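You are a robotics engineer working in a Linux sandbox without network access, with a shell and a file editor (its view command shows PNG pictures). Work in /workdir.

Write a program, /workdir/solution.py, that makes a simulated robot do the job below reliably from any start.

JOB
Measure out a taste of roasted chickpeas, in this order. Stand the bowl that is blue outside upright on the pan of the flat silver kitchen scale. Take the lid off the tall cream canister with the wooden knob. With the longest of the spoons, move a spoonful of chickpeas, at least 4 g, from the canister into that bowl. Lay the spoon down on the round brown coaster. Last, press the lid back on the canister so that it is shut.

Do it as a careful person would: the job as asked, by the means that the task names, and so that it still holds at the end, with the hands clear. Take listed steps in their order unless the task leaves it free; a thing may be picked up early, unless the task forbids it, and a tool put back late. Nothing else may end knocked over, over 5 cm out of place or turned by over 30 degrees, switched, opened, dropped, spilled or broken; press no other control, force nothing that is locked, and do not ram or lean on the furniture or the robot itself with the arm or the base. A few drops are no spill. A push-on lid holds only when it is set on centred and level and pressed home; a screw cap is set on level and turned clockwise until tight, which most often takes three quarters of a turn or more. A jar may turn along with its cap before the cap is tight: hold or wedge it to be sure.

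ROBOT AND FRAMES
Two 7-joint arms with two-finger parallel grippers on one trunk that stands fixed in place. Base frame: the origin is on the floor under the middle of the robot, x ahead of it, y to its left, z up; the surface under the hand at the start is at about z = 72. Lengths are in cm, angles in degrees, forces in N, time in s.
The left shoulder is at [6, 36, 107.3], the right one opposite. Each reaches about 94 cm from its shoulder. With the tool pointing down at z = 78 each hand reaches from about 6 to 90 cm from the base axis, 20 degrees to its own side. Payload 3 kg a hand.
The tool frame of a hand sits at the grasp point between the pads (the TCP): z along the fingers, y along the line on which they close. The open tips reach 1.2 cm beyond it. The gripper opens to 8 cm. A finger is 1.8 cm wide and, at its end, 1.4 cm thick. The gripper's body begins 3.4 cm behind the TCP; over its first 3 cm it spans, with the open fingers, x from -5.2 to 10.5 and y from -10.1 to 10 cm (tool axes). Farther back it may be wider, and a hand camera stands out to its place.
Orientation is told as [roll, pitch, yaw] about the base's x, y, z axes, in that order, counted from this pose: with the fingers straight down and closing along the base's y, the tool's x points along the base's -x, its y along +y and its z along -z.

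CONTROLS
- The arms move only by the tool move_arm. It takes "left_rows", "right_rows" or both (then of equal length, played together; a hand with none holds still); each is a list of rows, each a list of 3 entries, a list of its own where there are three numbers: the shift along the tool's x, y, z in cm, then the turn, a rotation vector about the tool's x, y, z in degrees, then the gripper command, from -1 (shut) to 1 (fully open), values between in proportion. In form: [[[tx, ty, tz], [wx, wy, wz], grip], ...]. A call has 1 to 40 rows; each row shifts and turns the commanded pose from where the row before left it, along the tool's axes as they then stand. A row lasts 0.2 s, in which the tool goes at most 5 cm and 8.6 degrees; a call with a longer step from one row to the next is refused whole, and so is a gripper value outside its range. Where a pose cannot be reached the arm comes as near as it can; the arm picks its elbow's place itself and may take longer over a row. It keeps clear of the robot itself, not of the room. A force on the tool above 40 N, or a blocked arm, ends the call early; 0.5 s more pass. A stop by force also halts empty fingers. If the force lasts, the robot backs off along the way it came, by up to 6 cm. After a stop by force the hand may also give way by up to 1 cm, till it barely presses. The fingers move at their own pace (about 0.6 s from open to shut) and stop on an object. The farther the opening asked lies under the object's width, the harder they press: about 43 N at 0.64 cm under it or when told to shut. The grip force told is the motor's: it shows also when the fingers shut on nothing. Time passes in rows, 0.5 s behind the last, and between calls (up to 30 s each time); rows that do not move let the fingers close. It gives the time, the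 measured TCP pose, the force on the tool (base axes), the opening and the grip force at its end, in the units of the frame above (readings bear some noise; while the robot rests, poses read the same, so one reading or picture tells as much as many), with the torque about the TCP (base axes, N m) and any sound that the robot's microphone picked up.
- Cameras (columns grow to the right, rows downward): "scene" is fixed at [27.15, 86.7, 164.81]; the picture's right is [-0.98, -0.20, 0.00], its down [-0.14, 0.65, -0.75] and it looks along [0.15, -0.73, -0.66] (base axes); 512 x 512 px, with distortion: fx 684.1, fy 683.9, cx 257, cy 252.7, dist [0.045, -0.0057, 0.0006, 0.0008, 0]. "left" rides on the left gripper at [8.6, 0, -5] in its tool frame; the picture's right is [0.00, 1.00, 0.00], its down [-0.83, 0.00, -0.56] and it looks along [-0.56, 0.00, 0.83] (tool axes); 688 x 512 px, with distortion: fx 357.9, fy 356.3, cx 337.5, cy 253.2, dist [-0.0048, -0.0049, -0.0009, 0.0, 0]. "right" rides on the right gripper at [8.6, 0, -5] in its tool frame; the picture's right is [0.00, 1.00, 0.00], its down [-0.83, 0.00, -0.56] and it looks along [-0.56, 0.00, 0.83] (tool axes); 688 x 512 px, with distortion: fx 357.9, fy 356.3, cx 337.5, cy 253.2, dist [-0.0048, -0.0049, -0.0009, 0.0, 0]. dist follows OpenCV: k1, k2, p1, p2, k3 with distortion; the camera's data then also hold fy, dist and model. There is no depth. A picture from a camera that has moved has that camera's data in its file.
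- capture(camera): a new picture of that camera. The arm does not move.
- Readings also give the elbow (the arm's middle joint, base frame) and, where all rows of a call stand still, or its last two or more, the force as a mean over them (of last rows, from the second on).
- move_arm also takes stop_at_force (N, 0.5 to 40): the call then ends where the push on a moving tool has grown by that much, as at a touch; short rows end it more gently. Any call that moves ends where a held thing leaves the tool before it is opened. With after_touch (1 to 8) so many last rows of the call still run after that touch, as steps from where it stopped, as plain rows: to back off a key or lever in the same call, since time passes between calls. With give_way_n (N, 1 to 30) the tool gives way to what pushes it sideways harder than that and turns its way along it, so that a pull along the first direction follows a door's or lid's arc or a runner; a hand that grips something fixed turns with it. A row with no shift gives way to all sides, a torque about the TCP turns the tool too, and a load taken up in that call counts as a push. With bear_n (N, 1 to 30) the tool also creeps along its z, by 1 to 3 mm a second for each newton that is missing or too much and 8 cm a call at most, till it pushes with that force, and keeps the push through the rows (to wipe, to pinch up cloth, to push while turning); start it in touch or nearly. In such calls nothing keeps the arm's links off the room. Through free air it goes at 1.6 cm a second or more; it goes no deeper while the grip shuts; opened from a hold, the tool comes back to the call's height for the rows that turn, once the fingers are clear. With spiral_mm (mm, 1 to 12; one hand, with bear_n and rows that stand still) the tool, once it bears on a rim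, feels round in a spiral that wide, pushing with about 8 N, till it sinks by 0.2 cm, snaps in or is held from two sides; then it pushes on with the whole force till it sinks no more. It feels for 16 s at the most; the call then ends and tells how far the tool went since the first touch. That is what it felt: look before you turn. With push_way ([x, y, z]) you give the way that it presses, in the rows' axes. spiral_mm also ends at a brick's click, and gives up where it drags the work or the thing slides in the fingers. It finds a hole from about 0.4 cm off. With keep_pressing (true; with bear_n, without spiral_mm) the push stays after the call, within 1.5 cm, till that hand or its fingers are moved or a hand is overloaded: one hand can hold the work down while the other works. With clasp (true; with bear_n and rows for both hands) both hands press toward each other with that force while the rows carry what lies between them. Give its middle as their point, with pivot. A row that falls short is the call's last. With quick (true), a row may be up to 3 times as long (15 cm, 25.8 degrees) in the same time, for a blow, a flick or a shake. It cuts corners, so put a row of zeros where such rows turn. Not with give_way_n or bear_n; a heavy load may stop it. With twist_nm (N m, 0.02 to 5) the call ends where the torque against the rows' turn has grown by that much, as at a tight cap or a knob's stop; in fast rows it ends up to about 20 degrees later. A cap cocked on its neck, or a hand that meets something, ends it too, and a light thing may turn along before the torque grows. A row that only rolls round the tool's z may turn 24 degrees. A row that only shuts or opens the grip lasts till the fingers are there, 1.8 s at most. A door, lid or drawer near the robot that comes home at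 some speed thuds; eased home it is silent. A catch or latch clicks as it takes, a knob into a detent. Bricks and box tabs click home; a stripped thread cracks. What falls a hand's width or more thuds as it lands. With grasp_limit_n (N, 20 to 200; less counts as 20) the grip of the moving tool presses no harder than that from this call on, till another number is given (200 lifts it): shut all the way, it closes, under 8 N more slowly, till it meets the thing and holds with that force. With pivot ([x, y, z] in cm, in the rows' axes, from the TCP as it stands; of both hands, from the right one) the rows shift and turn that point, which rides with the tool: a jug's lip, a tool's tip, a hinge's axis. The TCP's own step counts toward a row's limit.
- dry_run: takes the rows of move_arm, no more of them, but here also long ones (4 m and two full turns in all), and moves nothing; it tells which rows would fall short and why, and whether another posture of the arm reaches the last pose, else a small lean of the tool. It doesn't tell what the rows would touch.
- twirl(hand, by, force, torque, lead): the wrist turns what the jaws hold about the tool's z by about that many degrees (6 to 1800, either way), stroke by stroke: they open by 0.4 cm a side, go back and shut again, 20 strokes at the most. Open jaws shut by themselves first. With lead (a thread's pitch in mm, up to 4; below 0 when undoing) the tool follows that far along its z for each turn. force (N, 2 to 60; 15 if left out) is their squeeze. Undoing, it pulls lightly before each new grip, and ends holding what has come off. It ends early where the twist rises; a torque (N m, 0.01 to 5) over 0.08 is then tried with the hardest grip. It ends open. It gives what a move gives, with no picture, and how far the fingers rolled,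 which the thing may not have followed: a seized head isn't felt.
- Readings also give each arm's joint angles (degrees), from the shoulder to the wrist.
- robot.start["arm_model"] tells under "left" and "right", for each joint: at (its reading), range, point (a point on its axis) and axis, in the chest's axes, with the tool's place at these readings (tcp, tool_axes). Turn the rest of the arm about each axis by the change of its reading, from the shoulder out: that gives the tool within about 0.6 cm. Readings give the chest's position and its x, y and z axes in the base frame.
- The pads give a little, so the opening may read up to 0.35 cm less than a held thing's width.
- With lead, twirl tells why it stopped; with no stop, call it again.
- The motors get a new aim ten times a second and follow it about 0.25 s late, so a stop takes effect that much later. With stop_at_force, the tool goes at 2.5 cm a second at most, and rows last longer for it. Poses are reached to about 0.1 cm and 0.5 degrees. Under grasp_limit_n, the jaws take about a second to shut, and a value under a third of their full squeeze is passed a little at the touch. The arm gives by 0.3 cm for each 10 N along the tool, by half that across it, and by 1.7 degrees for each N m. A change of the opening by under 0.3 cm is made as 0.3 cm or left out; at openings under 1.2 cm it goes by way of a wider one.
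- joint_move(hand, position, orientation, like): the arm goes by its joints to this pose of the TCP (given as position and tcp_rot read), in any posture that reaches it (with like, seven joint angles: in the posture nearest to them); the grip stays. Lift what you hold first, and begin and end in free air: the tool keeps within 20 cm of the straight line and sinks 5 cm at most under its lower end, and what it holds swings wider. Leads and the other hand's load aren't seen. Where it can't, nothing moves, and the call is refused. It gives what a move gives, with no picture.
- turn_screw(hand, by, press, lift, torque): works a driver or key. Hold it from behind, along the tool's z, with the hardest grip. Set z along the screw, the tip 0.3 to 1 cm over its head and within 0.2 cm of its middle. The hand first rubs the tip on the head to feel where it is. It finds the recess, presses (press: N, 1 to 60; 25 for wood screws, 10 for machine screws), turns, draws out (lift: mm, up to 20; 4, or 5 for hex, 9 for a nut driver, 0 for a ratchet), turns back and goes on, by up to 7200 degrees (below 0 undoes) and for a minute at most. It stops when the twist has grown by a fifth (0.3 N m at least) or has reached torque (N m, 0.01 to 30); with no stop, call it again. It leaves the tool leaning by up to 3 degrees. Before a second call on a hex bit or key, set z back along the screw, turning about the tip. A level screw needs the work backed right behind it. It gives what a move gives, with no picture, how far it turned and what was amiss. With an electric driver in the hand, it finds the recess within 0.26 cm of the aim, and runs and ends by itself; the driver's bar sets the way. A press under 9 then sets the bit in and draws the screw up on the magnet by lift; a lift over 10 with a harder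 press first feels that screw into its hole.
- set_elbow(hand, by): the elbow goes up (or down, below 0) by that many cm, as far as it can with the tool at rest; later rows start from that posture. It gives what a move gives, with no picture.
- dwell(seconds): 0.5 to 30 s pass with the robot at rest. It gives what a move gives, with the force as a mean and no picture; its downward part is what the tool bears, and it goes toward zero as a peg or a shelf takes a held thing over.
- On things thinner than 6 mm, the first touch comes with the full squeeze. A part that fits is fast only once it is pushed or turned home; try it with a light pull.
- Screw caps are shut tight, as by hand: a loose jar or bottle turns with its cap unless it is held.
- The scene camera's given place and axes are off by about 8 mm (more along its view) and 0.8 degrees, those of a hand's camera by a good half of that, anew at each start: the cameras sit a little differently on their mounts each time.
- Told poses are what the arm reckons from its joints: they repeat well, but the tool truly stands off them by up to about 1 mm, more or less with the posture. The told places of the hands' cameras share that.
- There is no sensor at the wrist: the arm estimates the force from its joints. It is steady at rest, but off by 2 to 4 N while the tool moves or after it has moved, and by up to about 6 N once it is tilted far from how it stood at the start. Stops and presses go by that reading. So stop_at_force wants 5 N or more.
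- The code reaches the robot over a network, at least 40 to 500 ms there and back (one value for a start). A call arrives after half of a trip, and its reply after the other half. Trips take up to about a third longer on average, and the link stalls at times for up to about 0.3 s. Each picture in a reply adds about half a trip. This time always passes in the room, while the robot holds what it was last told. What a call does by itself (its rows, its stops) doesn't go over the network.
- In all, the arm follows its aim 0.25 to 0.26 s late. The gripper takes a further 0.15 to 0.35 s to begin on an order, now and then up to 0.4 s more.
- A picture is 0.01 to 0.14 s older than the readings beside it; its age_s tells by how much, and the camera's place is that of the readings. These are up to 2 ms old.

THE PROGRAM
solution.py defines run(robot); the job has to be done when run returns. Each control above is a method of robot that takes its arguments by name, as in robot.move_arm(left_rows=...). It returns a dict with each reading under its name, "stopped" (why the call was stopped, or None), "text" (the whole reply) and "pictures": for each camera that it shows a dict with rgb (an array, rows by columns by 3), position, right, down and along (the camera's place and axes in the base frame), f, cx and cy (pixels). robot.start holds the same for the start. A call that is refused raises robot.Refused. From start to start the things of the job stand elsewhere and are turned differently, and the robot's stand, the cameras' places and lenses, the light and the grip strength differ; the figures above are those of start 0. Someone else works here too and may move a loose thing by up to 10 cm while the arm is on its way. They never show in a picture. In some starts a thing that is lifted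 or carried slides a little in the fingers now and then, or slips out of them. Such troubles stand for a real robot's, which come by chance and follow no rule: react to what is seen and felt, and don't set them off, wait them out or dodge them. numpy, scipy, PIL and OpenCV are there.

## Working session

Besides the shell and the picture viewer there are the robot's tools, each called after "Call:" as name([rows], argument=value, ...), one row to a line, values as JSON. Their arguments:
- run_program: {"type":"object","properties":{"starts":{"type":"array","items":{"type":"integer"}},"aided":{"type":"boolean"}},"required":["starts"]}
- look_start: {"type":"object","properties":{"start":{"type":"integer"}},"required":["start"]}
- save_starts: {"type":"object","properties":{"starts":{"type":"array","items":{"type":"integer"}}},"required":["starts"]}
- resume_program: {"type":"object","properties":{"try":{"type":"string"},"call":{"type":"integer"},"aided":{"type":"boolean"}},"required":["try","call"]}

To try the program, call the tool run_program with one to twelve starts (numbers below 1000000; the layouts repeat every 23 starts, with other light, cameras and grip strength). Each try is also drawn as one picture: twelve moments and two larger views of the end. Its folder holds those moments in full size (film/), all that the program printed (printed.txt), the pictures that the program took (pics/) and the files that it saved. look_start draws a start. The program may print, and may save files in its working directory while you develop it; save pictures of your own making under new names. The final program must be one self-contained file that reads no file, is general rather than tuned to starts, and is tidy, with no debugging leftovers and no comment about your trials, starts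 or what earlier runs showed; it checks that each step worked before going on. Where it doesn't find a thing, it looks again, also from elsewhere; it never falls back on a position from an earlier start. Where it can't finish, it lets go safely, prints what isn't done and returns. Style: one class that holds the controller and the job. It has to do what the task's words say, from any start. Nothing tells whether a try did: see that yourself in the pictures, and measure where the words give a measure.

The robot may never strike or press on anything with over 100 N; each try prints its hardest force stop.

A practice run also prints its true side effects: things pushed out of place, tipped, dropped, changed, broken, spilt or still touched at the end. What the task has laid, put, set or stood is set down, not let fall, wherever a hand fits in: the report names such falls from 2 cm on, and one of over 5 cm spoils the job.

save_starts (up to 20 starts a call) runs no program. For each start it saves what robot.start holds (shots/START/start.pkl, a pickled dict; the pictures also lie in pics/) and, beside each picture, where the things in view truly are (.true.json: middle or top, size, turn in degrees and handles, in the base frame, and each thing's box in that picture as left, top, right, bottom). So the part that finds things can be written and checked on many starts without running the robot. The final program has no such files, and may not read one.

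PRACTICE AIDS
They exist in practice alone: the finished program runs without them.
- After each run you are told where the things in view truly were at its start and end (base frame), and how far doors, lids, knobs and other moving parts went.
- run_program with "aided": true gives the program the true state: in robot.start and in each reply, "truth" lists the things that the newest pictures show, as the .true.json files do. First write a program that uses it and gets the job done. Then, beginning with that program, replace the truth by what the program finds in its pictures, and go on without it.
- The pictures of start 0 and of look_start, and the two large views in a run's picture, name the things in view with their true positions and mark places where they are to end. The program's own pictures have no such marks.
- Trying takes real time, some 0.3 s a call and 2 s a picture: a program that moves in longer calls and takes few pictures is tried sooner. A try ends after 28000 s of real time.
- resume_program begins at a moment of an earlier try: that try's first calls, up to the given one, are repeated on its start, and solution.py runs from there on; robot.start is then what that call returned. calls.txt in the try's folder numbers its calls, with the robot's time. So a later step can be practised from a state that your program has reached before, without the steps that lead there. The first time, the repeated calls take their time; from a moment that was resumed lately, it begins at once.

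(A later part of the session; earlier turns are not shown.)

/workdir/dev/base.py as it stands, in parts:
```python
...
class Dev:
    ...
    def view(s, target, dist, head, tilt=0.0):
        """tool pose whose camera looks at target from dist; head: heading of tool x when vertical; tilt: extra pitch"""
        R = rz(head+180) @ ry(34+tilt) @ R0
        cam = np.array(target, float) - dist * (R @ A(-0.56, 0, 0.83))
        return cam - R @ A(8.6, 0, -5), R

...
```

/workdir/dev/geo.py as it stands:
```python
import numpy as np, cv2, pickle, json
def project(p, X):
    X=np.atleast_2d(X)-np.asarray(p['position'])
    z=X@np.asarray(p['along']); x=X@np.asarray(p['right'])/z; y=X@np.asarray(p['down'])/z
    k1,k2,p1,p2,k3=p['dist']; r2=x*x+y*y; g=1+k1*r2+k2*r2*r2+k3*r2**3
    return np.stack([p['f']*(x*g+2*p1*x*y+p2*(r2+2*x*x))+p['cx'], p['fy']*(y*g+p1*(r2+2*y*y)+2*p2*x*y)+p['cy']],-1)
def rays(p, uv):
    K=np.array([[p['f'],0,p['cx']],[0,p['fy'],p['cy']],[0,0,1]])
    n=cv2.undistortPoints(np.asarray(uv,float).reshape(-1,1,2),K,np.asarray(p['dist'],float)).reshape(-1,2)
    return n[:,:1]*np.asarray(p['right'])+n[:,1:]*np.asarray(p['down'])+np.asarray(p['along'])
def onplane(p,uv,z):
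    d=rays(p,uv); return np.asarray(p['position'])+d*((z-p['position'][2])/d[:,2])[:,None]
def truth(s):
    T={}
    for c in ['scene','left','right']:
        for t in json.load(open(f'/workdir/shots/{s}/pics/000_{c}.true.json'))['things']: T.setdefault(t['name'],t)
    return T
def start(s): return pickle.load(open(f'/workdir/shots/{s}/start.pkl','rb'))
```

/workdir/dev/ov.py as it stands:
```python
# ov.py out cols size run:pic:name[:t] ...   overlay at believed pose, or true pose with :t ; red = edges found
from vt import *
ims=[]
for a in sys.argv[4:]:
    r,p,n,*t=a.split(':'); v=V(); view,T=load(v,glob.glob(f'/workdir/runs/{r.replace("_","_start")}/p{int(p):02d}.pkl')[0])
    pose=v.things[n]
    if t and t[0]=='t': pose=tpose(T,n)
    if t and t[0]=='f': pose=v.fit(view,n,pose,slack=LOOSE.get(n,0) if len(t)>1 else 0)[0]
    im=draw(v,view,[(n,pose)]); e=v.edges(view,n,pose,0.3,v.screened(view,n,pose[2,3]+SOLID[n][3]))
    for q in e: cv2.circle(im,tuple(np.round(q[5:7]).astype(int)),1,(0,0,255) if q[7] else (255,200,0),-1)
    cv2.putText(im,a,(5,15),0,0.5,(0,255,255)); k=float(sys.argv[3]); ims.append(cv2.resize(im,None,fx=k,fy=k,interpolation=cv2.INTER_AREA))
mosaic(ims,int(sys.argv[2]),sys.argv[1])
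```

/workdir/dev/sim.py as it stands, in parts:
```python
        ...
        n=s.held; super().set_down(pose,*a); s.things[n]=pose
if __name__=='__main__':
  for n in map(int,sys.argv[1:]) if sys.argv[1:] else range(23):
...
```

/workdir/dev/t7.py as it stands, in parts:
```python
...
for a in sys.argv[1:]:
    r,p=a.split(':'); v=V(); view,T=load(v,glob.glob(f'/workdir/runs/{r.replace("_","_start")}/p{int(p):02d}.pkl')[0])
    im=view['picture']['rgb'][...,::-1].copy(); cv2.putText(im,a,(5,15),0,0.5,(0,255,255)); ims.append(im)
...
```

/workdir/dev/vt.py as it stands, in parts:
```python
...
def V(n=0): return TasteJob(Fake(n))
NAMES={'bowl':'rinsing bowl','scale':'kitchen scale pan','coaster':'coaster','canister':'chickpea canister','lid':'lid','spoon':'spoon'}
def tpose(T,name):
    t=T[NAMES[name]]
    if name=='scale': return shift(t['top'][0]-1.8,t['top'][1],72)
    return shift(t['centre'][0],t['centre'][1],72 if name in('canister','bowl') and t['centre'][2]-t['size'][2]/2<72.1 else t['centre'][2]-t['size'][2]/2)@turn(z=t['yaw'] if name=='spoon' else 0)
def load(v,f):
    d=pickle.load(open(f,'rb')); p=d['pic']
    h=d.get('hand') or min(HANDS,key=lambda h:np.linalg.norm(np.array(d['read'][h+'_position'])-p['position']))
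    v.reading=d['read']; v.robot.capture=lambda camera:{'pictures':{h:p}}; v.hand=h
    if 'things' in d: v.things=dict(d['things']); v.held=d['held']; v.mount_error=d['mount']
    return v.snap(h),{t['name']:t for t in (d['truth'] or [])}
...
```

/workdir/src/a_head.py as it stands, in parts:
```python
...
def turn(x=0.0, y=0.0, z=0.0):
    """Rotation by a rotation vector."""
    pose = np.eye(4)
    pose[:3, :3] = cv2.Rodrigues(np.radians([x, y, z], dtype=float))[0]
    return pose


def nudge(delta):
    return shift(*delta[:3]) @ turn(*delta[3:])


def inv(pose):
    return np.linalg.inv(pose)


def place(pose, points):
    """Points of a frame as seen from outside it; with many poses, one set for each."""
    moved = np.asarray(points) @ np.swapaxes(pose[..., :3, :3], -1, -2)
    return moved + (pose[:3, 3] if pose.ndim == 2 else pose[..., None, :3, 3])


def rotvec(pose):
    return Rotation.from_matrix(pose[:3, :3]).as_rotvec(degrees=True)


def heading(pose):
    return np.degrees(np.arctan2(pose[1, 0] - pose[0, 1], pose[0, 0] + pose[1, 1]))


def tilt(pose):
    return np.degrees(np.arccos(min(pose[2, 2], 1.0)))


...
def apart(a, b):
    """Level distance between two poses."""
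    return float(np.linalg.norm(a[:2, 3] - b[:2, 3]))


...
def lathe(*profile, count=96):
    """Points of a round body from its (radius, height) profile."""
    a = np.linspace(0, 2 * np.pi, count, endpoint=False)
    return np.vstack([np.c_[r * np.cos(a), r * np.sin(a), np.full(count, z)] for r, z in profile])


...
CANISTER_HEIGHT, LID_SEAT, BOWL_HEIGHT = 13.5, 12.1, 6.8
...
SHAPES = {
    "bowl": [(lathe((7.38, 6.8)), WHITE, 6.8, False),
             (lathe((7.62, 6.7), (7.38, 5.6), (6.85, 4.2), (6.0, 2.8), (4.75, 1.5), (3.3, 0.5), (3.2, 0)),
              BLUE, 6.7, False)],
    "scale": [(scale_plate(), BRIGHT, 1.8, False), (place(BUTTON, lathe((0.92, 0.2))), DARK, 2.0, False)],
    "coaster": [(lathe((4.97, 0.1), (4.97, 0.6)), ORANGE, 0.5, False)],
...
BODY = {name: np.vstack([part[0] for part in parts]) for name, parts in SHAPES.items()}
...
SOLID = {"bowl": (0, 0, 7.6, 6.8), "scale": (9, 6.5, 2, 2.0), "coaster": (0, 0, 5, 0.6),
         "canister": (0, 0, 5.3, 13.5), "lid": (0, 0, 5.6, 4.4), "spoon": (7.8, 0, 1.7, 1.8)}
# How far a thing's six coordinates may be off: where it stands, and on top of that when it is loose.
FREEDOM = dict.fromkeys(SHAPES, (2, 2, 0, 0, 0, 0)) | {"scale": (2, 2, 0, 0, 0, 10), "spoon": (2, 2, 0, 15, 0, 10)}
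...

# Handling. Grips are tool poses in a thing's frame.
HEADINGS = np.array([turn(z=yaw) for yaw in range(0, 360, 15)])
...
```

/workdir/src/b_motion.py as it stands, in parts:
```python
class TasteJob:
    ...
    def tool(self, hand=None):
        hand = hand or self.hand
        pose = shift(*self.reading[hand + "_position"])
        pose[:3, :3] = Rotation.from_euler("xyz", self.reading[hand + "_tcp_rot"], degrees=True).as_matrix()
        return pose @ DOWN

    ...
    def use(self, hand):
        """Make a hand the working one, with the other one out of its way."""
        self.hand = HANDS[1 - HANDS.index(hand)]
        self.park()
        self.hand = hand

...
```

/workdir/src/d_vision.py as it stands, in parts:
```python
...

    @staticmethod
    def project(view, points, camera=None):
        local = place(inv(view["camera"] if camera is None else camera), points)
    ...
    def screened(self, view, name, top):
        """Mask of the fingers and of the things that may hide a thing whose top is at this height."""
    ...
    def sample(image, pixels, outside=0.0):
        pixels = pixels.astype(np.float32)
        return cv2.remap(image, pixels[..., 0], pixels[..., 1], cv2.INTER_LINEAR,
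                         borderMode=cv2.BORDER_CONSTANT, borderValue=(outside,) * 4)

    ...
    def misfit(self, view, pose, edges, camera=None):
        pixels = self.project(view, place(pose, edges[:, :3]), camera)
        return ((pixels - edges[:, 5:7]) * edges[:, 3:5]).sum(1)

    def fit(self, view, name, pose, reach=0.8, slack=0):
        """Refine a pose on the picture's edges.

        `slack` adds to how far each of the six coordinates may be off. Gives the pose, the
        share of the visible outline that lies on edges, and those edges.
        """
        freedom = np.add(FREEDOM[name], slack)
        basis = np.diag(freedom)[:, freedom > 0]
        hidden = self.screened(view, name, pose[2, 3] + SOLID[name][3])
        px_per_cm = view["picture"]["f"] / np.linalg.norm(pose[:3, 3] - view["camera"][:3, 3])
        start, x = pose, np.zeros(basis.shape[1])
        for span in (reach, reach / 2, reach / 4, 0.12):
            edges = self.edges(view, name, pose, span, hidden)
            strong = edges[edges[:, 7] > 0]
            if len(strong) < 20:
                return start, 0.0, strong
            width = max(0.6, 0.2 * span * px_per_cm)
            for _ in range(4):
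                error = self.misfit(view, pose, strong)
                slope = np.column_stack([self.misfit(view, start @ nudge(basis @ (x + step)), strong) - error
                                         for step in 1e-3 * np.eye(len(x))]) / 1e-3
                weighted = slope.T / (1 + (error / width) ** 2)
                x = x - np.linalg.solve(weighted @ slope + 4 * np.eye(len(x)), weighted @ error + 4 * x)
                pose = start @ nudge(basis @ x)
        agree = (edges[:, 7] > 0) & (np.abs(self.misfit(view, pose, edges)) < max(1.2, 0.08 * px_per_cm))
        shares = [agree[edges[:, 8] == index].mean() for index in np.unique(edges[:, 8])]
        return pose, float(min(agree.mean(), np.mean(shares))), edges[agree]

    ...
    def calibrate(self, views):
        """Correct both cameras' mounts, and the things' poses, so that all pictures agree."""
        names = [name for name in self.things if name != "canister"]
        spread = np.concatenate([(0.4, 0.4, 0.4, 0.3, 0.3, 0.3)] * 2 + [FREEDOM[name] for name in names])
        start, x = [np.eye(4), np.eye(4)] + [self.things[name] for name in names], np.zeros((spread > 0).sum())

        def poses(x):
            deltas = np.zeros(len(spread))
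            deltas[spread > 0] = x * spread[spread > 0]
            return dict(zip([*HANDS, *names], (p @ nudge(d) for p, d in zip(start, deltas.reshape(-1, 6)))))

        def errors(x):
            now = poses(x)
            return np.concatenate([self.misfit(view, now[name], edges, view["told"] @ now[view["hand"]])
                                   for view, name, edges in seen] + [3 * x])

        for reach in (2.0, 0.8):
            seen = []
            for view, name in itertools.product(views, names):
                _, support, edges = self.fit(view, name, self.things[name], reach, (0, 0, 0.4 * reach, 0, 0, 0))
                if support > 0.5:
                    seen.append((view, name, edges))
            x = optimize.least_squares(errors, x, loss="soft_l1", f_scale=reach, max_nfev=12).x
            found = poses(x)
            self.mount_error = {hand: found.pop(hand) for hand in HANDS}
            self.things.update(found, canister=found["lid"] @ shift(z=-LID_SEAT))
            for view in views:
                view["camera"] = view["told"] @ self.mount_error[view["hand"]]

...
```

View /workdir/dev/m0.png

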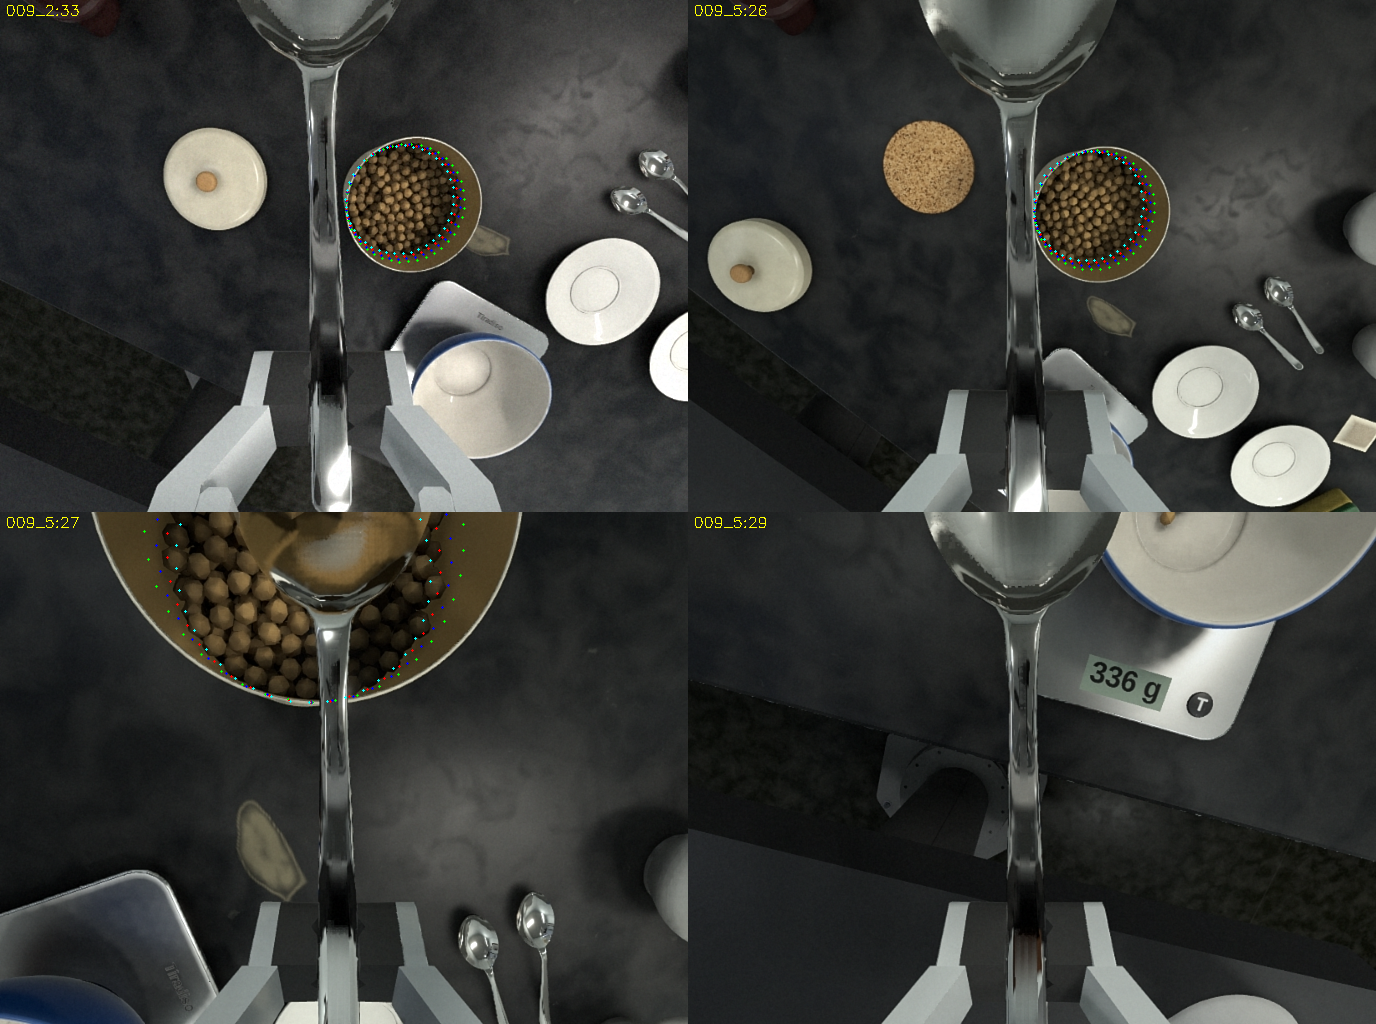

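```bash
cd /workdir/dev; cat > t8.py <<'E'
from vt import *
def level(v,view):
    can=v.things['canister']
    depths=np.arange(1.0,11,0.25)
    ring=lathe((5.1,0),count=48)
    eye=place(inv(can),view['camera'][:3,3])
    wall=ring+np.c_[0*depths,0*depths,CANISTER_HEIGHT-depths][:,None]
    cross=eye+(wall-eye)*((eye[2]-CANISTER_HEIGHT)/(eye[2]-wall[...,2:]))
    px=v.project(view,place(can,wall.reshape(-1,3))).reshape(len(depths),-1,2)
    seen=(np.hypot(cross[...,0],cross[...,1])<4.7)&(v.sample(v.screened(view,'canister',99),px,1)==0)
    g=view['log'][...,0]
    tex=np.abs(cv2.GaussianBlur(g,(0,0),1)-cv2.GaussianBlur(g,(0,0),2.5))
    prof=(v.sample(tex,px)*seen).sum(1)/np.maximum(seen.sum(1),1)
    return depths,prof,seen.sum(1)
if __name__=='__main__':
  import matplotlib; matplotlib.use('Agg'); import matplotlib.pyplot as plt
  for a in '009_2:33 009_2:34 009_5:26 009_5:27 009_2:45'.split():
    r,p=a.split(':'); v=V(); view,T=load(v,glob.glob(f'/workdir/runs/{r.replace("_","_start")}/p{int(p):02d}.pkl')[0])
    d,p,n=level(v,view); print(a,(p*1000).astype(int)[::2],n[::4])
  for f in sorted(glob.glob('/workdir/runs/00[3-7]*/*.pkl')):
    try:
        v=V(); view,T=load(v,f); 
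        if 'chickpea canister' not in T: continue
        v.things={'canister':tpose(T,'canister')}
        if 'lid' in T and np.linalg.norm(np.array(T['lid']['centre'][:2])-T['chickpea canister']['centre'][:2])<8: continue
        v.things['canister'],s,_=v.fit(view,'canister',v.things['canister'])
        if s<0.5: continue
        d,p,n=level(v,view); print(f[13:],round(s,2),(p*1000).astype(int)[::2],n[::4])
    except Exception as e: pass
E
sed -i "s/  import matplotlib.*//" t8.py; python3 t8.py
```

```text
009_2:33 [  6   7  10  15  18  22  28  39  68  87  83  73  86 103 130 143 127 107
 100 110] [ 4 22 25 27 28 28 29 30 30 30]
009_2:34 [  2   3   3   5   8  32  48  39  72  87  89  47 109 114  64 104  71  74
  77  69] [ 3  8 11 13 14 15 16 17 16 17]
009_5:26 [ 11   4   7  14  17  16  19  31  43  60  80  80  80  80  84 105 115 114
 125 117] [ 7 21 25 27 28 28 29 29 29 29]
009_5:27 [ 0  2  5  3  4  3 16 30 72 68 60 79 94 44 68 56 62 70 83 75] [ 2  8 12 14 15 18 19 20 21 21]
009_2:45 [  0   4   5  17  27  30  40  55  74  64  64  80  67  88 134 199 212  98
   0   0] [0 4 5 6 5 4 5 4 3 0]
/003_start0/a_in3.pkl 0.78 [15 11 12 20 22 26 58 82 91 91 76 70 85 94 77  0  0  0  0  0] [18 18 17 16 14 12  9  5  0  0]
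/003_start0/a_sp1.pkl 0.97 [0 0 0 0 0 0 0 0 0 0 0 0 0 0 0 0 0 0 0 0] [0 0 0 0 0 0 0 0 0 0]
/004_start0/s_lift.pkl 0.71 [0 0 0 0 0 0 0 0 0 0 0 0 0 0 0 0 0 0 0 0] [0 0 0 0 0 0 0 0 0 0]
/004_start0/s_scene.pkl 0.52 [38 36 28 46 57 56 70 74 88 78 70 59 46 44 44  0  0  0  0  0] [18 18 17 16 14 12  9  5  0  0]
/005_start0/s_scene.pkl 0.66 [33 23 14 17 18 32 45 59 76 72 77 53 65 73 53  0  0  0  0  0] [18 18 17 16 14 12  9  5  0  0]
/006_start0/c0.pkl 0.72 [  7   6   6   3   6  12  32 105  79  65  80  80  74  91 109   0   0   0
   0   0] [19 21 19 17 15 13  9  5  0  0]
/006_start0/c4.pkl 0.5 [ 55  67  51  47  36  16  15  31  64  99  98 103  96 105  79   0   0   0
   0   0] [19 20 19 17 15 12  9  5  0  0]
/006_start0/c5.pkl 0.64 [ 42  28  16  20  18  27  35  54  66  58  65  98  79  80 128   0   0   0
   0   0] [18 18 17 16 14 12  9  5  0  0]
/006_start0/c5r.pkl 0.5 [0 0 0 0 3 0 0 0 0 0 0 0 0 0 0 0 0 0 0 0] [0 0 1 0 0 0 0 0 0 0]
```

```bash
cd /workdir/runs; for s in 2 5; do sed -n '/shut_canister/,/Traceback/p' 009_start$s/log.txt | tr -d , | sed 's/q \[.*\] tw=[-0-9]*//' | cut -c1-170 | tail -12; done; for s in 1 2 3 5; do grep -iE "press|spiral|heard|snap" 007_start$s/printed.txt | cut -c1-200 | head -8; done; sed -n '/^def run/,$p' 007_start1/solution.py | tail -40
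```

```text
[116 212s]  mv l 10  [70.33 -2.67 99.42] d=1.66/0.4 F[0.3 0.3 -0.2] w 4.64   
[116 212s] Traceback (most recent call last):
  File "solution.py" line 940 in shut_canister
    self.release()
    ~~~~~~~~~~~~^^
  File "solution.py" line 821 in release
    self.go([shift(z=3) @ self.tool() shift(z=HOVER) @ self.tool()] 1.5)
    ~~~~~~~^^^^^^^^^^^^^^^^^^^^^^^^^^^^^^^^^^^^^^^^^^^^^^^^^^^^^^^^^^^^^^^
  File "solution.py" line 260 in go
    raise RuntimeError(f"the {self.hand} hand stopped short: {self.reading['stopped'] or 'out of reach'}")
RuntimeError: the left hand stopped short: out of reach

[99 191s]  mv r 10  [67.92 3.36 99.48] d=1.72/0.5 F[-0.5 1.9 -0.1] w 4.62   
[99 191s] Traceback (most recent call last):
  File "solution.py" line 940 in shut_canister
    self.release()
    ~~~~~~~~~~~~^^
  File "solution.py" line 821 in release
    self.go([shift(z=3) @ self.tool() shift(z=HOVER) @ self.tool()] 1.5)
    ~~~~~~~^^^^^^^^^^^^^^^^^^^^^^^^^^^^^^^^^^^^^^^^^^^^^^^^^^^^^^^^^^^^^^^
  File "solution.py" line 260 in go
    raise RuntimeError(f"the {self.hand} hand stopped short: {self.reading['stopped'] or 'out of reach'}")
RuntimeError: the right hand stopped short: out of reach

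spiral t=32.0 right p=[67.01, -3.78, 87.98] r=[-0.1, -0.4, 0.0] F=[-0.6, -0.8, 1.9] M=[0.16, 0.09, 0.09] w=1.91 g=43.9 q=[24.3, 37.2, 4.3, 93.7, -3.8, 49.0, 30.2]  stopped in row 5 (right hand): it sa
press t=34.5 right p=[67.16, -3.68, 87.99] r=[0.1, -1.0, -0.1] F=[-7.2, -4.7, 28.6] M=[0.04, 0.17, 0.02] w=1.91 g=43.7 q=[24.4, 37.4, 4.2, 93.6, -3.9, 48.3, 30.3]   
{'stopped': None, 'clock': 34.5, 'chest position': [-0.08, 0.0, 107.29], 'chest axes': [[1.0, 0.0, 0.0008], [0.0, 1.0, 0.0], [-0.0008, 0.0, 1.0]], 'heard': 'snap'}
spiral t=34.5 right p=[70.0, -2.44, 88.04] r=[1.2, -0.4, 0.6] F=[0.3, 0.0, 3.0] M=[-0.34, 0.24, -0.1] w=1.94 g=44.0 q=[21.9, 42.8, 7.1, 84.1, -4.9, 52.5, 29.5]  stopped in row 5 (right hand): it sank 
heard: snap
stopped in row 5 (right hand): it sank and bears again, or is held from two sides; the commanded pose is now the measured one {'stopped': 'stopped in row 5 (right hand): it sank and bears again, or is
press t=37.0 right p=[70.19, -2.35, 88.04] r=[1.3, -0.8, 0.6] F=[-4.4, -2.9, 27.3] M=[-0.41, 0.16, -0.14] w=1.94 g=44.2 q=[22.0, 43.1, 7.0, 83.8, -5.0, 52.1, 29.5]   
spiral t=37.3 right p=[69.48, 0.74, 88.09] r=[0.1, 0.0, 0.1] F=[-1.7, -0.1, 0.3] M=[0.07, -0.37, 0.07] w=1.94 g=28.2 q=[24.2, 45.4, 7.8, 79.4, -6.6, 55.6, 33.3]  stopped in row 5 (right hand): it sank
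heard: snap
stopped in row 5 (right hand): it sank and bears again, or is held from two sides; the commanded pose is now the measured one {'stopped': 'stopped in row 5 (right hand): it sank and bears again, or is
press t=40.2 right p=[69.68, 0.86, 87.98] r=[0.4, -0.7, 0.1] F=[-8.0, -4.3, 26.7] M=[0.0, -0.43, 0.08] w=1.94 g=27.7 q=[24.3, 45.7, 7.7, 79.2, -6.7, 54.7, 33.4]   
spiral t=33.3 right p=[68.05, 3.24, 88.1] r=[-0.9, -0.8, -1.0] F=[0.1, -0.4, 3.2] M=[0.15, 0.0, -0.04] w=1.92 g=44.1 q=[28.9, 45.3, 4.9, 79.3, -5.6, 55.5, 36.5]  stopped in row 5 (right hand): it sank
heard: snap
stopped in row 5 (right hand): it sank and bears again, or is held from two sides; the commanded pose is now the measured one {'stopped': 'stopped in row 5 (right hand): it sank and bears again, or is
press t=35.6 right p=[68.15, 3.33, 88.1] r=[-0.7, -1.3, -1.0] F=[-5.8, -4.5, 27.6] M=[0.04, 0.09, -0.02] w=1.92 g=44.5 q=[29.0, 45.5, 4.7, 79.2, -5.7, 55.0, 36.6]   
def run(robot):
    s = Dev(robot); T = s.truth
    both(s, (A(48,16,112), rpy(0,18,0)), (A(48,-16,112), rpy(0,18,0)))
    s.shot('left','v1l'); s.shot('right','v1r')
    both(s, (A(65,16,108), rpy(0,13,0)), (A(65,-16,108), rpy(0,13,0)))
    s.shot('left','v2l'); s.shot('right','v2r')
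    c = np.array(T['lid']['handles'][0])
    if round(c[0],1) not in (66.4, 69.8, 69.9, 67.8): return
    both(s, (A(45,40,108), rpy(0,0,0)), (c+[0,0,12], rpy(0,0,0)))
    s.shot('right', 'k12')
    s.go('right', [(c+[0,0,4], None)], grip=0.2); s.shot('right', 'k4')
    c = np.array(T['lid']['handles'][0])
    s.go('right', [(c+[0,0,3], None), (c+[0,0,0.1], rpy(0,0,0))], step=1, tag='down')
    s.jaw('right', -1); s.shot('right', 'kgrip'); print(brief(T['lid']), brief(T['chickpea canister']))
    g = c + [0,0,0.1]; R = rpy(0,0,0)
    s.go('right', [(g+[0,0,1], R)], step=0.1, stop_at_force=4, tag='pull')
    s.go('right', [(g+[0,0,2.5], R)], step=1, tag='up'); s.shot('right', 'kup'); print(brief(T['lid']), brief(T['chickpea canister']))
    dirn = hd({66.4:0, 69.8:90, 69.9:180, 67.8:-45}.get(round(c[0],1), 0))
    for off in (0.15, 0.3, 0.5):
        s.go('right', [(g+off*dirn+[0,0,2], R)], step=1)
        s.go('right', [(g+off*dirn+[0,0,-0.5], R)], step=0.2, stop_at_force=8, tag=f'off{off}')
        s.shot('right', f'koff{off}'); print(brief(T['lid']), brief(T['chickpea canister']))
        p, _ = s.pose('right')
        if off < 0.5: s.go('right', [(A(p[0],p[1],g[2]+2), R)], step=1)
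    d = s.note(robot.move_arm(right_rows=[[[0,0,0],[0,0,0],-1]]*5, bear_n=12, spiral_mm=7)); s.show('right', 'spiral'); print(d['text'][-400:], {k:v for k,v in d.items() if 'left' not in k and 'right' not in k and k not in ('text','truth','pictures')})
    s.shot('right', 'kspiral'); print(brief(T['lid']), brief(T['chickpea canister']))
    d = s.note(robot.move_arm(right_rows=[[[0,0,0],[0,0,0],-1]]*8, bear_n=28)); s.show('right', 'press'); print({k:v for k,v in d.items() if 'left' not in k and 'right' not in k and k not in ('text','truth','pictures')})
    s.shot('right', 'kpress'); print(brief(T['lid']), brief(T['chickpea canister']))
    p, R = s.pose('right')
    s.go('right', [(p+[0,0,1], R)], step=0.1, stop_at_force=5, tag='pull')
    s.shot('right', 'kpull'); print(brief(T['lid']), brief(T['chickpea canister']))
```

```bash
cd /workdir/runs; for s in 2 5; do sed -n '/shut_canister/,/Traceback/p' 009_start$s/log.txt | tr -d , | sed 's/q \[.*\] tw=[-0-9]*//' | cut -c1-170 | tail -9 | head -8 ; done;  for s in 2 5; do sed -n '/STEP shut_canister/,/Traceback/p' 009_start$s/log.txt | grep -B3 -A3 bear_n | tr -d , | sed 's/q \[.*\] tw=[-0-9]*//' | cut -c1-170; done; for s in 1 2 3 5; do grep -E "^pull" 007_start$s/printed.txt | cut -c1-110; done
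```

```text
    self.release()
    ~~~~~~~~~~~~^^
  File "solution.py" line 821 in release
    self.go([shift(z=3) @ self.tool() shift(z=HOVER) @ self.tool()] 1.5)
    ~~~~~~~^^^^^^^^^^^^^^^^^^^^^^^^^^^^^^^^^^^^^^^^^^^^^^^^^^^^^^^^^^^^^^^
  File "solution.py" line 260 in go
    raise RuntimeError(f"the {self.hand} hand stopped short: {self.reading['stopped'] or 'out of reach'}")
RuntimeError: the left hand stopped short: out of reach
    self.release()
    ~~~~~~~~~~~~^^
  File "solution.py" line 821 in release
    self.go([shift(z=3) @ self.tool() shift(z=HOVER) @ self.tool()] 1.5)
    ~~~~~~~^^^^^^^^^^^^^^^^^^^^^^^^^^^^^^^^^^^^^^^^^^^^^^^^^^^^^^^^^^^^^^^
  File "solution.py" line 260 in go
    raise RuntimeError(f"the {self.hand} hand stopped short: {self.reading['stopped'] or 'out of reach'}")
RuntimeError: the right hand stopped short: out of reach
[111 198s] look p45 canister True ['0.72/39' '0.72/39' '0.30/31'] moved=0.08 err=[0.14 0.05 0.05] tilt=0/0
[112 201s]  mv l 7  [70.15 -2.59 91.02] d=0.08/0.1 F[0.7 -0.2 -0.8] w 1.94   
[113 204s]  mv l 14 {'stop_at_force': 8} [70.3 -2.77 88.08] d=0.54/0.1 F[0.6 0.5 -0.6] w 1.94  stopped in row 14 (left hand): the force on the tool changed by as much as 
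[114 207s]  mv l 8 {'bear_n': 28} [70.37 -2.76 88.12] d=0.08/0.4 F[-6.1 4.7 27.6] w 1.94   snap
[115 209s]  mv l 3  [70.46 -2.76 88.07] d=0.10/0.1 F[0.2 1.1 -0.5] w 4.64   
[116 212s]  mv l 10  [70.33 -2.67 99.42] d=1.66/0.4 F[0.3 0.3 -0.2] w 4.64   
[116 212s] Traceback (most recent call last):
[94 176s] look p38 canister True ['0.67/60' '0.11/18' '0.68/61'] moved=0.18 err=[0.19 -0.17 0.05] tilt=0/0
[95 181s]  mv r 18  [67.93 3.52 91.03] d=0.13/0.6 F[-1.0 1.7 0.2] w 1.92   
[96 184s]  mv r 14 {'stop_at_force': 8} [67.88 3.34 88.09] d=0.56/0.3 F[0.6 1.3 2.1] w 1.92  stopped in row 14 (right hand): the force on the tool changed by as much as w
[97 186s]  mv r 8 {'bear_n': 28} [68.0 3.38 88.08] d=0.13/0.4 F[-6.0 -3.7 26.9] w 1.92   
[98 189s]  mv r 3  [68.05 3.39 88.19] d=0.12/0.1 F[-0.3 0.5 1.8] w 4.62   
[99 191s]  mv r 10  [67.92 3.36 99.48] d=1.72/0.5 F[-0.5 1.9 -0.1] w 4.62   
[99 191s] Traceback (most recent call last):
pull t=13.2 right p=[66.35, -3.83, 88.19] r=[0.2, 0.0, 0.0] F=[0.1, -0.9, 2.3] M=[0.39, 0.12, 0.13] w=1.91 g=4
pull t=35.8 right p=[67.08, -3.72, 87.99] r=[-0.2, -0.7, -0.1] F=[-0.3, -0.3, 0.5] M=[0.13, 0.05, 0.11] w=1.93
pull t=15.8 right p=[69.74, -2.85, 89.06] r=[0.0, 0.0, 0.1] F=[0.2, 0.4, -1.7] M=[-0.34, -0.06, 0.03] w=1.94 g
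pull t=38.3 right p=[70.1, -2.42, 87.99] r=[1.3, -0.3, 0.6] F=[1.0, 1.4, 0.8] M=[-0.38, 0.08, -0.22] w=1.94 g=
pull t=15.8 right p=[69.92, 0.65, 88.21] r=[-0.1, -0.2, -0.1] F=[-2.6, 0.7, -0.6] M=[-0.13, -0.44, 0.11] w=1.9
pull t=41.9 right p=[69.67, 0.83, 88.14] r=[0.5, -0.3, 0.1] F=[-1.6, 0.5, 1.9] M=[0.11, -0.54, -0.02] w=1.98 g
pull t=14.0 right p=[67.8, 3.47, 88.25] r=[-0.2, 0.2, 0.1] F=[0.3, 0.6, 3.8] M=[0.0, -0.01, -0.08] w=1.92 g=43
pull t=36.8 right p=[68.17, 3.31, 88.0] r=[-0.7, -1.2, -1.0] F=[-0.7, 0.0, 4.0] M=[0.07, 0.05, -0.09] w=1.92 g
```

```bash
cd /workdir/runs; for s in 2 5; do grep -E "snap|pop" 009_start$s/log.txt | awk '{print $1,$2,$6,$7,$NF}'; done; cat 009_start5/film/* 2>/dev/null | head -0; ls 009_start5/film; tail -5 009_start5/calls.txt | cut -c1-200
```

```text
[42 73s] [69.82, -2.63, pop
[44 75s] [69.81, -2.63, snap
[53 88s] [69.89, -2.48, pop
[114 207s] {'bear_n': 28} snap
[35 62s] [67.88, 3.39, pop
[96 184s] {'stop_at_force': 8} snap
00_0s.png
01_21s.png
02_34s.png
03_46s.png
04_61s.png
05_79s.png
06_97s.png
07_111s.png
08_129s.png
09_150s.png
10_172s.png
11_191s.png
95 180.6 s move_arm
96 184.0 s move_arm
97 186.2 s move_arm
98 188.7 s move_arm
99 191.3 s move_arm
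```

```bash
cd /workdir/dev; python3 ov.py m0.png 2 0.9 009_17:17:lid:f 009_0:8:bowl:f 009_5:35:lid:f 009_2:39:spoon:f
```

```text
(no output)
```

View /workdir/dev/m0.png

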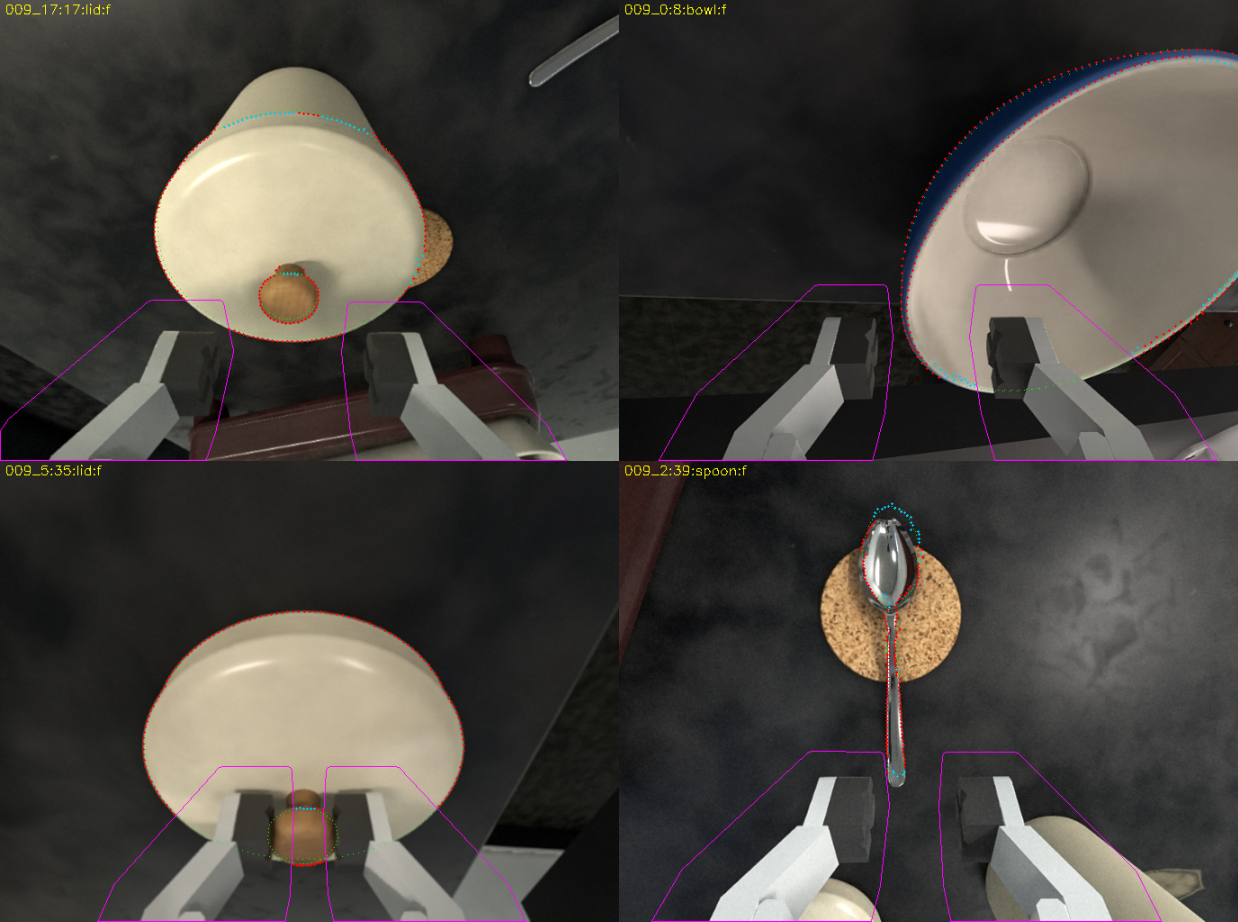

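```bash
cd /workdir; python3 - <<'E'
import re
p='src/d_vision.py'; s=open(p).read()
a=s.index('    def fit(self'); b=s.index('    @staticmethod\n    def floor_grid')
s=s[:a]+'''    def fit(self, view, name, start, freedom, reach=0.8, pivot=np.eye(4)):
        """Refine a pose on the picture's edges.

        `freedom` tells how far each of the six coordinates of the frame `pivot` on the thing may be
        off. Gives the pose, the share of the visible outline that lies on edges, and those edges.
        """
        basis = np.diag(freedom)[:, np.nonzero(freedom)[0]]
        hidden = self.screened(view, name, start[2, 3] + SOLID[name][3])
        px_per_cm = view["picture"]["f"] / np.linalg.norm(start[:3, 3] - view["camera"][:3, 3])

        def moved(x):
            return start @ pivot @ nudge(basis @ x) @ inv(pivot)

        x = np.zeros(basis.shape[1])
        for span in (reach, reach / 2, 0.2, 0.2):
            edges = self.edges(view, name, moved(x), span, hidden)
            strong = edges[edges[:, 7] > 0]
            if len(strong) < 20:
                return start, 0.0, strong
            width = max(0.6, 0.2 * span * px_per_cm)
            for _ in range(4):
                error = self.misfit(view, moved(x), strong)
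                slope = np.column_stack([self.misfit(view, moved(x + step), strong) - error
                                         for step in 1e-3 * np.eye(len(x))]) / 1e-3
                weighted = slope.T / (1 + (error / width) ** 2)
                x = x - np.linalg.solve(weighted @ slope + 4 * np.eye(len(x)), weighted @ error + 4 * x)
        agree = (edges[:, 7] > 0) & (np.abs(self.misfit(view, moved(x), edges)) < max(1.2, 0.13 * px_per_cm))
        parts = [agree[edges[:, 8] == index] for index in range(len(SHAPES[name]))]
        shares = [part.mean() for part in parts if len(part) >= 20] or [0.0]
        return moved(x), float(min(agree.mean(), np.mean(shares))), edges[agree]

'''+s[b:]
s=s.replace('''self.fit(view, name, self.things[name], reach, (0, 0, 0.4 * reach, 0, 0, 0))''','''self.fit(view, name, self.things[name], FREEDOM[name] + reach * UPWARD, reach)''')
open(p,'w').write(s)
p='src/a_head.py'; s=open(p).read()
a=s.index('# How far a thing'); b=s.index('# Handling.')
s=s[:a]+'''# How far a pose's six coordinates may be off: on a level base, on top of that when askew, and in the fingers.
FREEDOM = {name: np.array([2, 2, 0, 0, 0, 10 * (name in ("scale", "spoon"))]) for name in SHAPES}
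UPWARD, ASKEW = np.array([0, 0, 0.4, 0, 0, 0]), np.array([0, 0, 0.5, 8, 8, 0])
SLIDE = {"bowl": (0.3, 0.2, 0.5, 6, 6, 0), "lid": (0.4, 0.3, 0.3, 3, 4, 0), "spoon": (0.4, 0, 0.3, 0, 4, 0)}

'''+s[b:]
open(p,'w').write(s)
E
cd dev; cat > t9.py <<'E'
from vt import *
import re,collections
res=collections.defaultdict(list)
for run in sorted(glob.glob('/workdir/runs/009*')):
    for l in open(run+'/log.txt'):
        m=re.search(r'(look|grasp) p(\d+) (\w+)',l)
        if not m: continue
        kind,p,n=m.groups(); v=V(); view,T=load(v,f'{run}/p{p}.pkl')
        if NAMES[n] not in T or n=='scale': continue
        tp=tpose(T,n)
        if apart(tp,v.things[n])>1: continue
        st=v.things[n].copy(); st[2,3]=tp[2,3] if n!='lid' else (84.1 if tp[2,3]>80 else 72); st[:3,:3]=turn(z=heading(st))[:3,:3]
        near=np.linalg.norm(view['camera'][:3,3]-place(st,(0,0,SOLID[n][3])))<17
        row=[]
        for fr in (FREEDOM[n],FREEDOM[n]+UPWARD):
            pose,s,e=v.fit(view,n,st,fr); d=place(inv(v.tool()),pose[:3,3])-place(inv(v.tool()),tp[:3,3]); row+=[s,apart(pose,tp),pose[2,3]-st[2,3]]
        res[n,kind,near,run[-2:]].append(row)
for k in sorted(res):
    r=np.array(res[k]); print(k,len(r),'fixed s %.2f e %.2f | free s %.2f e %.2f dz %.2f'%(r[:,0].min(),r[:,1].max(),r[:,3].min(),r[:,4].max(),r[:,5].mean()))
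E
python3 t9.py | tr -d "(),'"
```

```text
bowl grasp np.True_ 17 1 fixed s 0.88 e 0.19 | free s 0.88 e 0.18 dz -0.01
bowl grasp np.True_ t2 1 fixed s 0.61 e 0.36 | free s 0.80 e 0.33 dz 0.29
bowl grasp np.True_ t5 1 fixed s 0.83 e 0.13 | free s 0.93 e 0.20 dz 0.10
bowl look np.False_ 17 3 fixed s 0.61 e 0.08 | free s 0.83 e 0.13 dz -0.19
bowl look np.False_ t0 10 fixed s 0.78 e 0.24 | free s 0.86 e 0.21 dz 0.09
bowl look np.False_ t2 3 fixed s 0.81 e 0.28 | free s 0.80 e 0.27 dz 0.02
bowl look np.False_ t5 2 fixed s 0.67 e 0.19 | free s 0.71 e 0.20 dz -0.05
bowl look np.True_ 17 1 fixed s 0.64 e 0.07 | free s 0.78 e 0.03 dz -0.14
bowl look np.True_ t0 5 fixed s 0.50 e 0.28 | free s 0.71 e 0.16 dz 0.24
bowl look np.True_ t2 1 fixed s 0.65 e 0.37 | free s 0.81 e 0.36 dz 0.14
bowl look np.True_ t5 1 fixed s 0.79 e 0.13 | free s 0.80 e 0.13 dz 0.01
canister look np.False_ t2 3 fixed s 0.00 e 0.22 | free s 0.00 e 0.24 dz 0.10
canister look np.False_ t5 2 fixed s 0.67 e 0.25 | free s 0.67 e 0.26 dz 0.10
canister look np.True_ t2 1 fixed s 0.79 e 0.13 | free s 0.82 e 0.14 dz 0.21
canister look np.True_ t5 2 fixed s 0.00 e 0.28 | free s 0.00 e 0.28 dz 0.17
coaster look np.False_ t2 1 fixed s 0.97 e 0.08 | free s 1.00 e 0.06 dz 0.11
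coaster look np.False_ t5 1 fixed s 1.00 e 0.16 | free s 1.00 e 0.17 dz -0.10
lid grasp np.False_ t2 1 fixed s 0.85 e 0.24 | free s 0.85 e 0.24 dz 0.01
lid grasp np.True_ t2 2 fixed s 0.65 e 0.30 | free s 0.68 e 0.30 dz 0.08
lid grasp np.True_ t5 2 fixed s 0.70 e 0.21 | free s 0.70 e 0.21 dz 0.04
lid look np.False_ 17 10 fixed s 0.78 e 0.13 | free s 0.80 e 0.14 dz 0.14
lid look np.False_ t2 5 fixed s 0.85 e 0.25 | free s 0.85 e 0.24 dz 0.02
lid look np.False_ t5 3 fixed s 0.87 e 0.22 | free s 0.87 e 0.22 dz -0.04
lid look np.True_ 17 5 fixed s 0.42 e 0.20 | free s 0.75 e 0.19 dz 0.20
lid look np.True_ t2 3 fixed s 0.77 e 0.28 | free s 0.76 e 0.30 dz 0.08
lid look np.True_ t5 2 fixed s 0.74 e 0.22 | free s 0.74 e 0.23 dz 0.03
spoon grasp np.True_ t2 1 fixed s 0.93 e 0.26 | free s 0.97 e 0.32 dz -0.67
spoon grasp np.True_ t5 1 fixed s 0.88 e 0.19 | free s 0.98 e 0.19 dz -0.48
spoon look np.False_ t2 1 fixed s 0.91 e 0.19 | free s 0.99 e 0.16 dz 0.19
spoon look np.False_ t5 2 fixed s 0.79 e 0.20 | free s 0.79 e 0.20 dz -0.00
spoon look np.True_ t2 1 fixed s 0.96 e 0.23 | free s 0.96 e 0.23 dz 0.19
spoon look np.True_ t5 1 fixed s 0.95 e 0.19 | free s 0.95 e 0.19 dz 0.00
```

```bash
cd /workdir/dev; cat > t10.py <<'E'
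from vt import *
import re
for run in ('009_start2','009_start5'):
    run='/workdir/runs/'+run
    for l in open(run+'/log.txt'):
        m=re.search(r'(hold|grasp) p(\d+) (\w+)',l)
        if not m or 'False' in l: continue
        kind,p,n=m.groups(); v=V(); view,T=load(v,f'{run}/p{p}.pkl'); tool=v.tool()
        if kind=='grasp':
            P=v.things[n].copy(); P[:3,:3]=turn(z=heading(P))[:3,:3]; z=P[2,3]
            P=v.fit(view,n,P,FREEDOM[n]+UPWARD)[0]; P[2,3]=z
            P0=inv(tool)@P; v.held=n
            S,s,e=v.fit(view,n,P,SLIDE[n],0.6,inv(P0)); S,s,e=v.fit(view,n,S,SLIDE[n],0.4,inv(inv(tool)@S)); S0=inv(tool)@S
            D=S0@inv(P0)
        else:
            S,s,e=v.fit(view,n,tool@S0,SLIDE[n],0.8,inv(S0)); D=inv(tool)@S@inv(S0)
        b=place(P0,BODY[n]); mv=np.linalg.norm(place(D,b)-b,axis=1).max()
        s0=v.fit(view,n,tool@S0,np.array(SLIDE[n])*0.01,0.2,inv(S0))[1]
        t=T.get(NAMES[n]); c=place(tool@P0,(0,0,{'bowl':3.4,'lid':2.2,'spoon':.9}[n]))
        print(run[-1],kind,p,n,f'{s:.2f}/{len(e)} s0={s0:.2f}',D[:3,3].round(2),rotvec(D).round(1),f'mv={mv:.2f}',(c-t['centre']).round(2) if t else '',round(tilt(tool@P0)),t and t['tilt'])
E
python3 t10.py
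```

```text
2 grasp 12 bowl 0.82/89 s0=0.79 [ 0.01  0.07 -0.26] [-0.2  0.1  0. ] mv=0.32 [-0.32  0.1   0.  ] 0 1
2 hold 13 bowl 0.61/67 s0=0.22 [ 0.2  -0.12 -0.57] [ 3.2 -1.7 -0. ] mv=0.68 [-0.33  0.25  0.51] 0 4
2 hold 14 bowl 0.51/58 s0=0.20 [ 0.05  0.01 -0.4 ] [ 4.1 -3.3  0. ] mv=0.83 [0.05 0.39 0.55] 5 1
2 grasp 23 lid 0.67/89 s0=0.68 [ 0.05  0.01 -0.06] [ 0.1 -0.9 -0. ] mv=0.15 [-0.   0.3  0.1] 0 0
2 hold 24 lid 0.86/114 s0=0.86 [-0.02 -0.03  0.04] [-0.1  0.2  0. ] mv=0.07 [-0.03  0.31  0.08] 0 0
2 hold 25 lid 0.95/126 s0=0.93 [-0.01 -0.04  0.05] [0.1 0.1 0. ] mv=0.08 [0.05 0.38 0.08] 0 0
2 grasp 29 spoon 0.99/181 s0=0.99 [ 0.09 -0.    0.17] [ 0.  -6.3 -0. ] mv=1.68 [-0.3  -0.13  0.  ] 0 1
2 hold 30 spoon 0.98/180 s0=0.97 [ 0.01 -0.   -0.04] [ 0.  -0.6 -0. ] mv=0.11 [-0.34 -0.15 -0.01] 0 1
2 hold 31 spoon 0.78/137 s0=0.59 [-0.02  0.   -0.6 ] [0. 6. 0.] mv=2.05 [ 0.29  0.13 -0.14] 49 49
2 hold 34 spoon 0.75/132 s0=0.60 [ 0.05  0.   -0.74] [ 0.   5.7 -0. ] mv=2.13 [0.28 0.29 0.17] 16 15
2 hold 35 spoon 0.61/107 s0=0.59 [-0.08 -0.   -0.73] [ 0.   4.8 -0. ] mv=1.87 [ 0.41 -0.01  0.18] 16 16
2 hold 38 spoon 0.65/116 s0=0.62 [ 0.32 -0.   -0.44] [ 0.   2.3 -0. ] mv=1.10 [0.33 0.   0.08] 19 18
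2 grasp 42 lid 0.95/125 s0=0.96 [ 0.04  0.03 -0.08] [ 0.4 -0.8 -0. ] mv=0.16 [0.13 0.05 0.04] 0 0
2 hold 43 lid 0.94/125 s0=0.89 [ 0.06 -0.   -0.  ] [-0.4 -0.2  0. ] mv=0.07 [0.07 0.07 0.06] 0 0
5 grasp 09 bowl 0.91/74 s0=0.91 [ 0.01 -0.03 -0.04] [ 0.5  0.3 -0. ] mv=0.17 [ 0.17 -0.12  0.  ] 0 0
5 hold 10 bowl 0.84/59 s0=0.00 [ 0.48  0.12 -0.53] [-1.5 -2.   0. ] mv=0.84 [ 0.1  -0.12  0.47] 0 3
5 hold 11 bowl 0.61/39 s0=0.00 [ 0.46 -0.38 -0.07] [ 2.1 -3.6  0. ] mv=1.05 [-0.12 -0.17  0.45] 2 3
5 grasp 16 lid 0.63/93 s0=0.63 [-0.06  0.05 -0.  ] [ 0.6  1.1 -0. ] mv=0.13 [ 0.07 -0.17  0.  ] 0 0
5 hold 17 lid 0.92/125 s0=0.73 [ 0.09 -0.01 -0.01] [-0.  -1.4 -0. ] mv=0.16 [ 0.06 -0.17  0.02] 0 0
5 hold 18 lid 0.94/128 s0=0.75 [ 0.11  0.02 -0.  ] [ 0.1 -1.3 -0. ] mv=0.14 [ 0.07 -0.17 -0.02] 1 1
5 grasp 22 spoon 0.98/183 s0=0.98 [-0.26  0.    0.71] [ 0.   2.1 -0. ] mv=0.94 [ 0.16 -0.1   0.  ] 0 1
5 hold 23 spoon 0.99/180 s0=0.99 [-0.05 -0.    0.04] [-0.   0.7  0. ] mv=0.11 [ 0.24 -0.11 -0.02] 0 1
5 hold 24 spoon 0.81/147 s0=0.83 [-0.04  0.   -0.02] [-0.   1.4 -0. ] mv=0.34 [ 0.16  0.03 -0.09] 56 56
5 hold 27 spoon 0.94/176 s0=0.94 [-0.22  0.    0.56] [-0.   2.1 -0. ] mv=0.79 [0.12 0.06 0.03] 9 8
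5 hold 28 spoon 0.90/171 s0=0.88 [ 0.09  0.   -0.05] [ 0.  -3.2 -0. ] mv=0.69 [ 0.18 -0.07 -0.02] 3 2
5 hold 31 spoon 0.88/179 s0=0.72 [0.6  0.   0.75] [ -0.  -10.3   0. ] mv=3.05 [ 0.08 -0.06  0.04] 3 3
5 grasp 35 lid 0.92/122 s0=0.92 [-0.01  0.01 -0.05] [ 0.1  0.3 -0. ] mv=0.09 [ 0.2  -0.06  0.02] 0 0
5 hold 36 lid 0.84/109 s0=0.78 [ 0.03 -0.   -0.06] [-0.2 -1.4  0. ] mv=0.21 [ 0.2  -0.07 -0.01] 0 0
```

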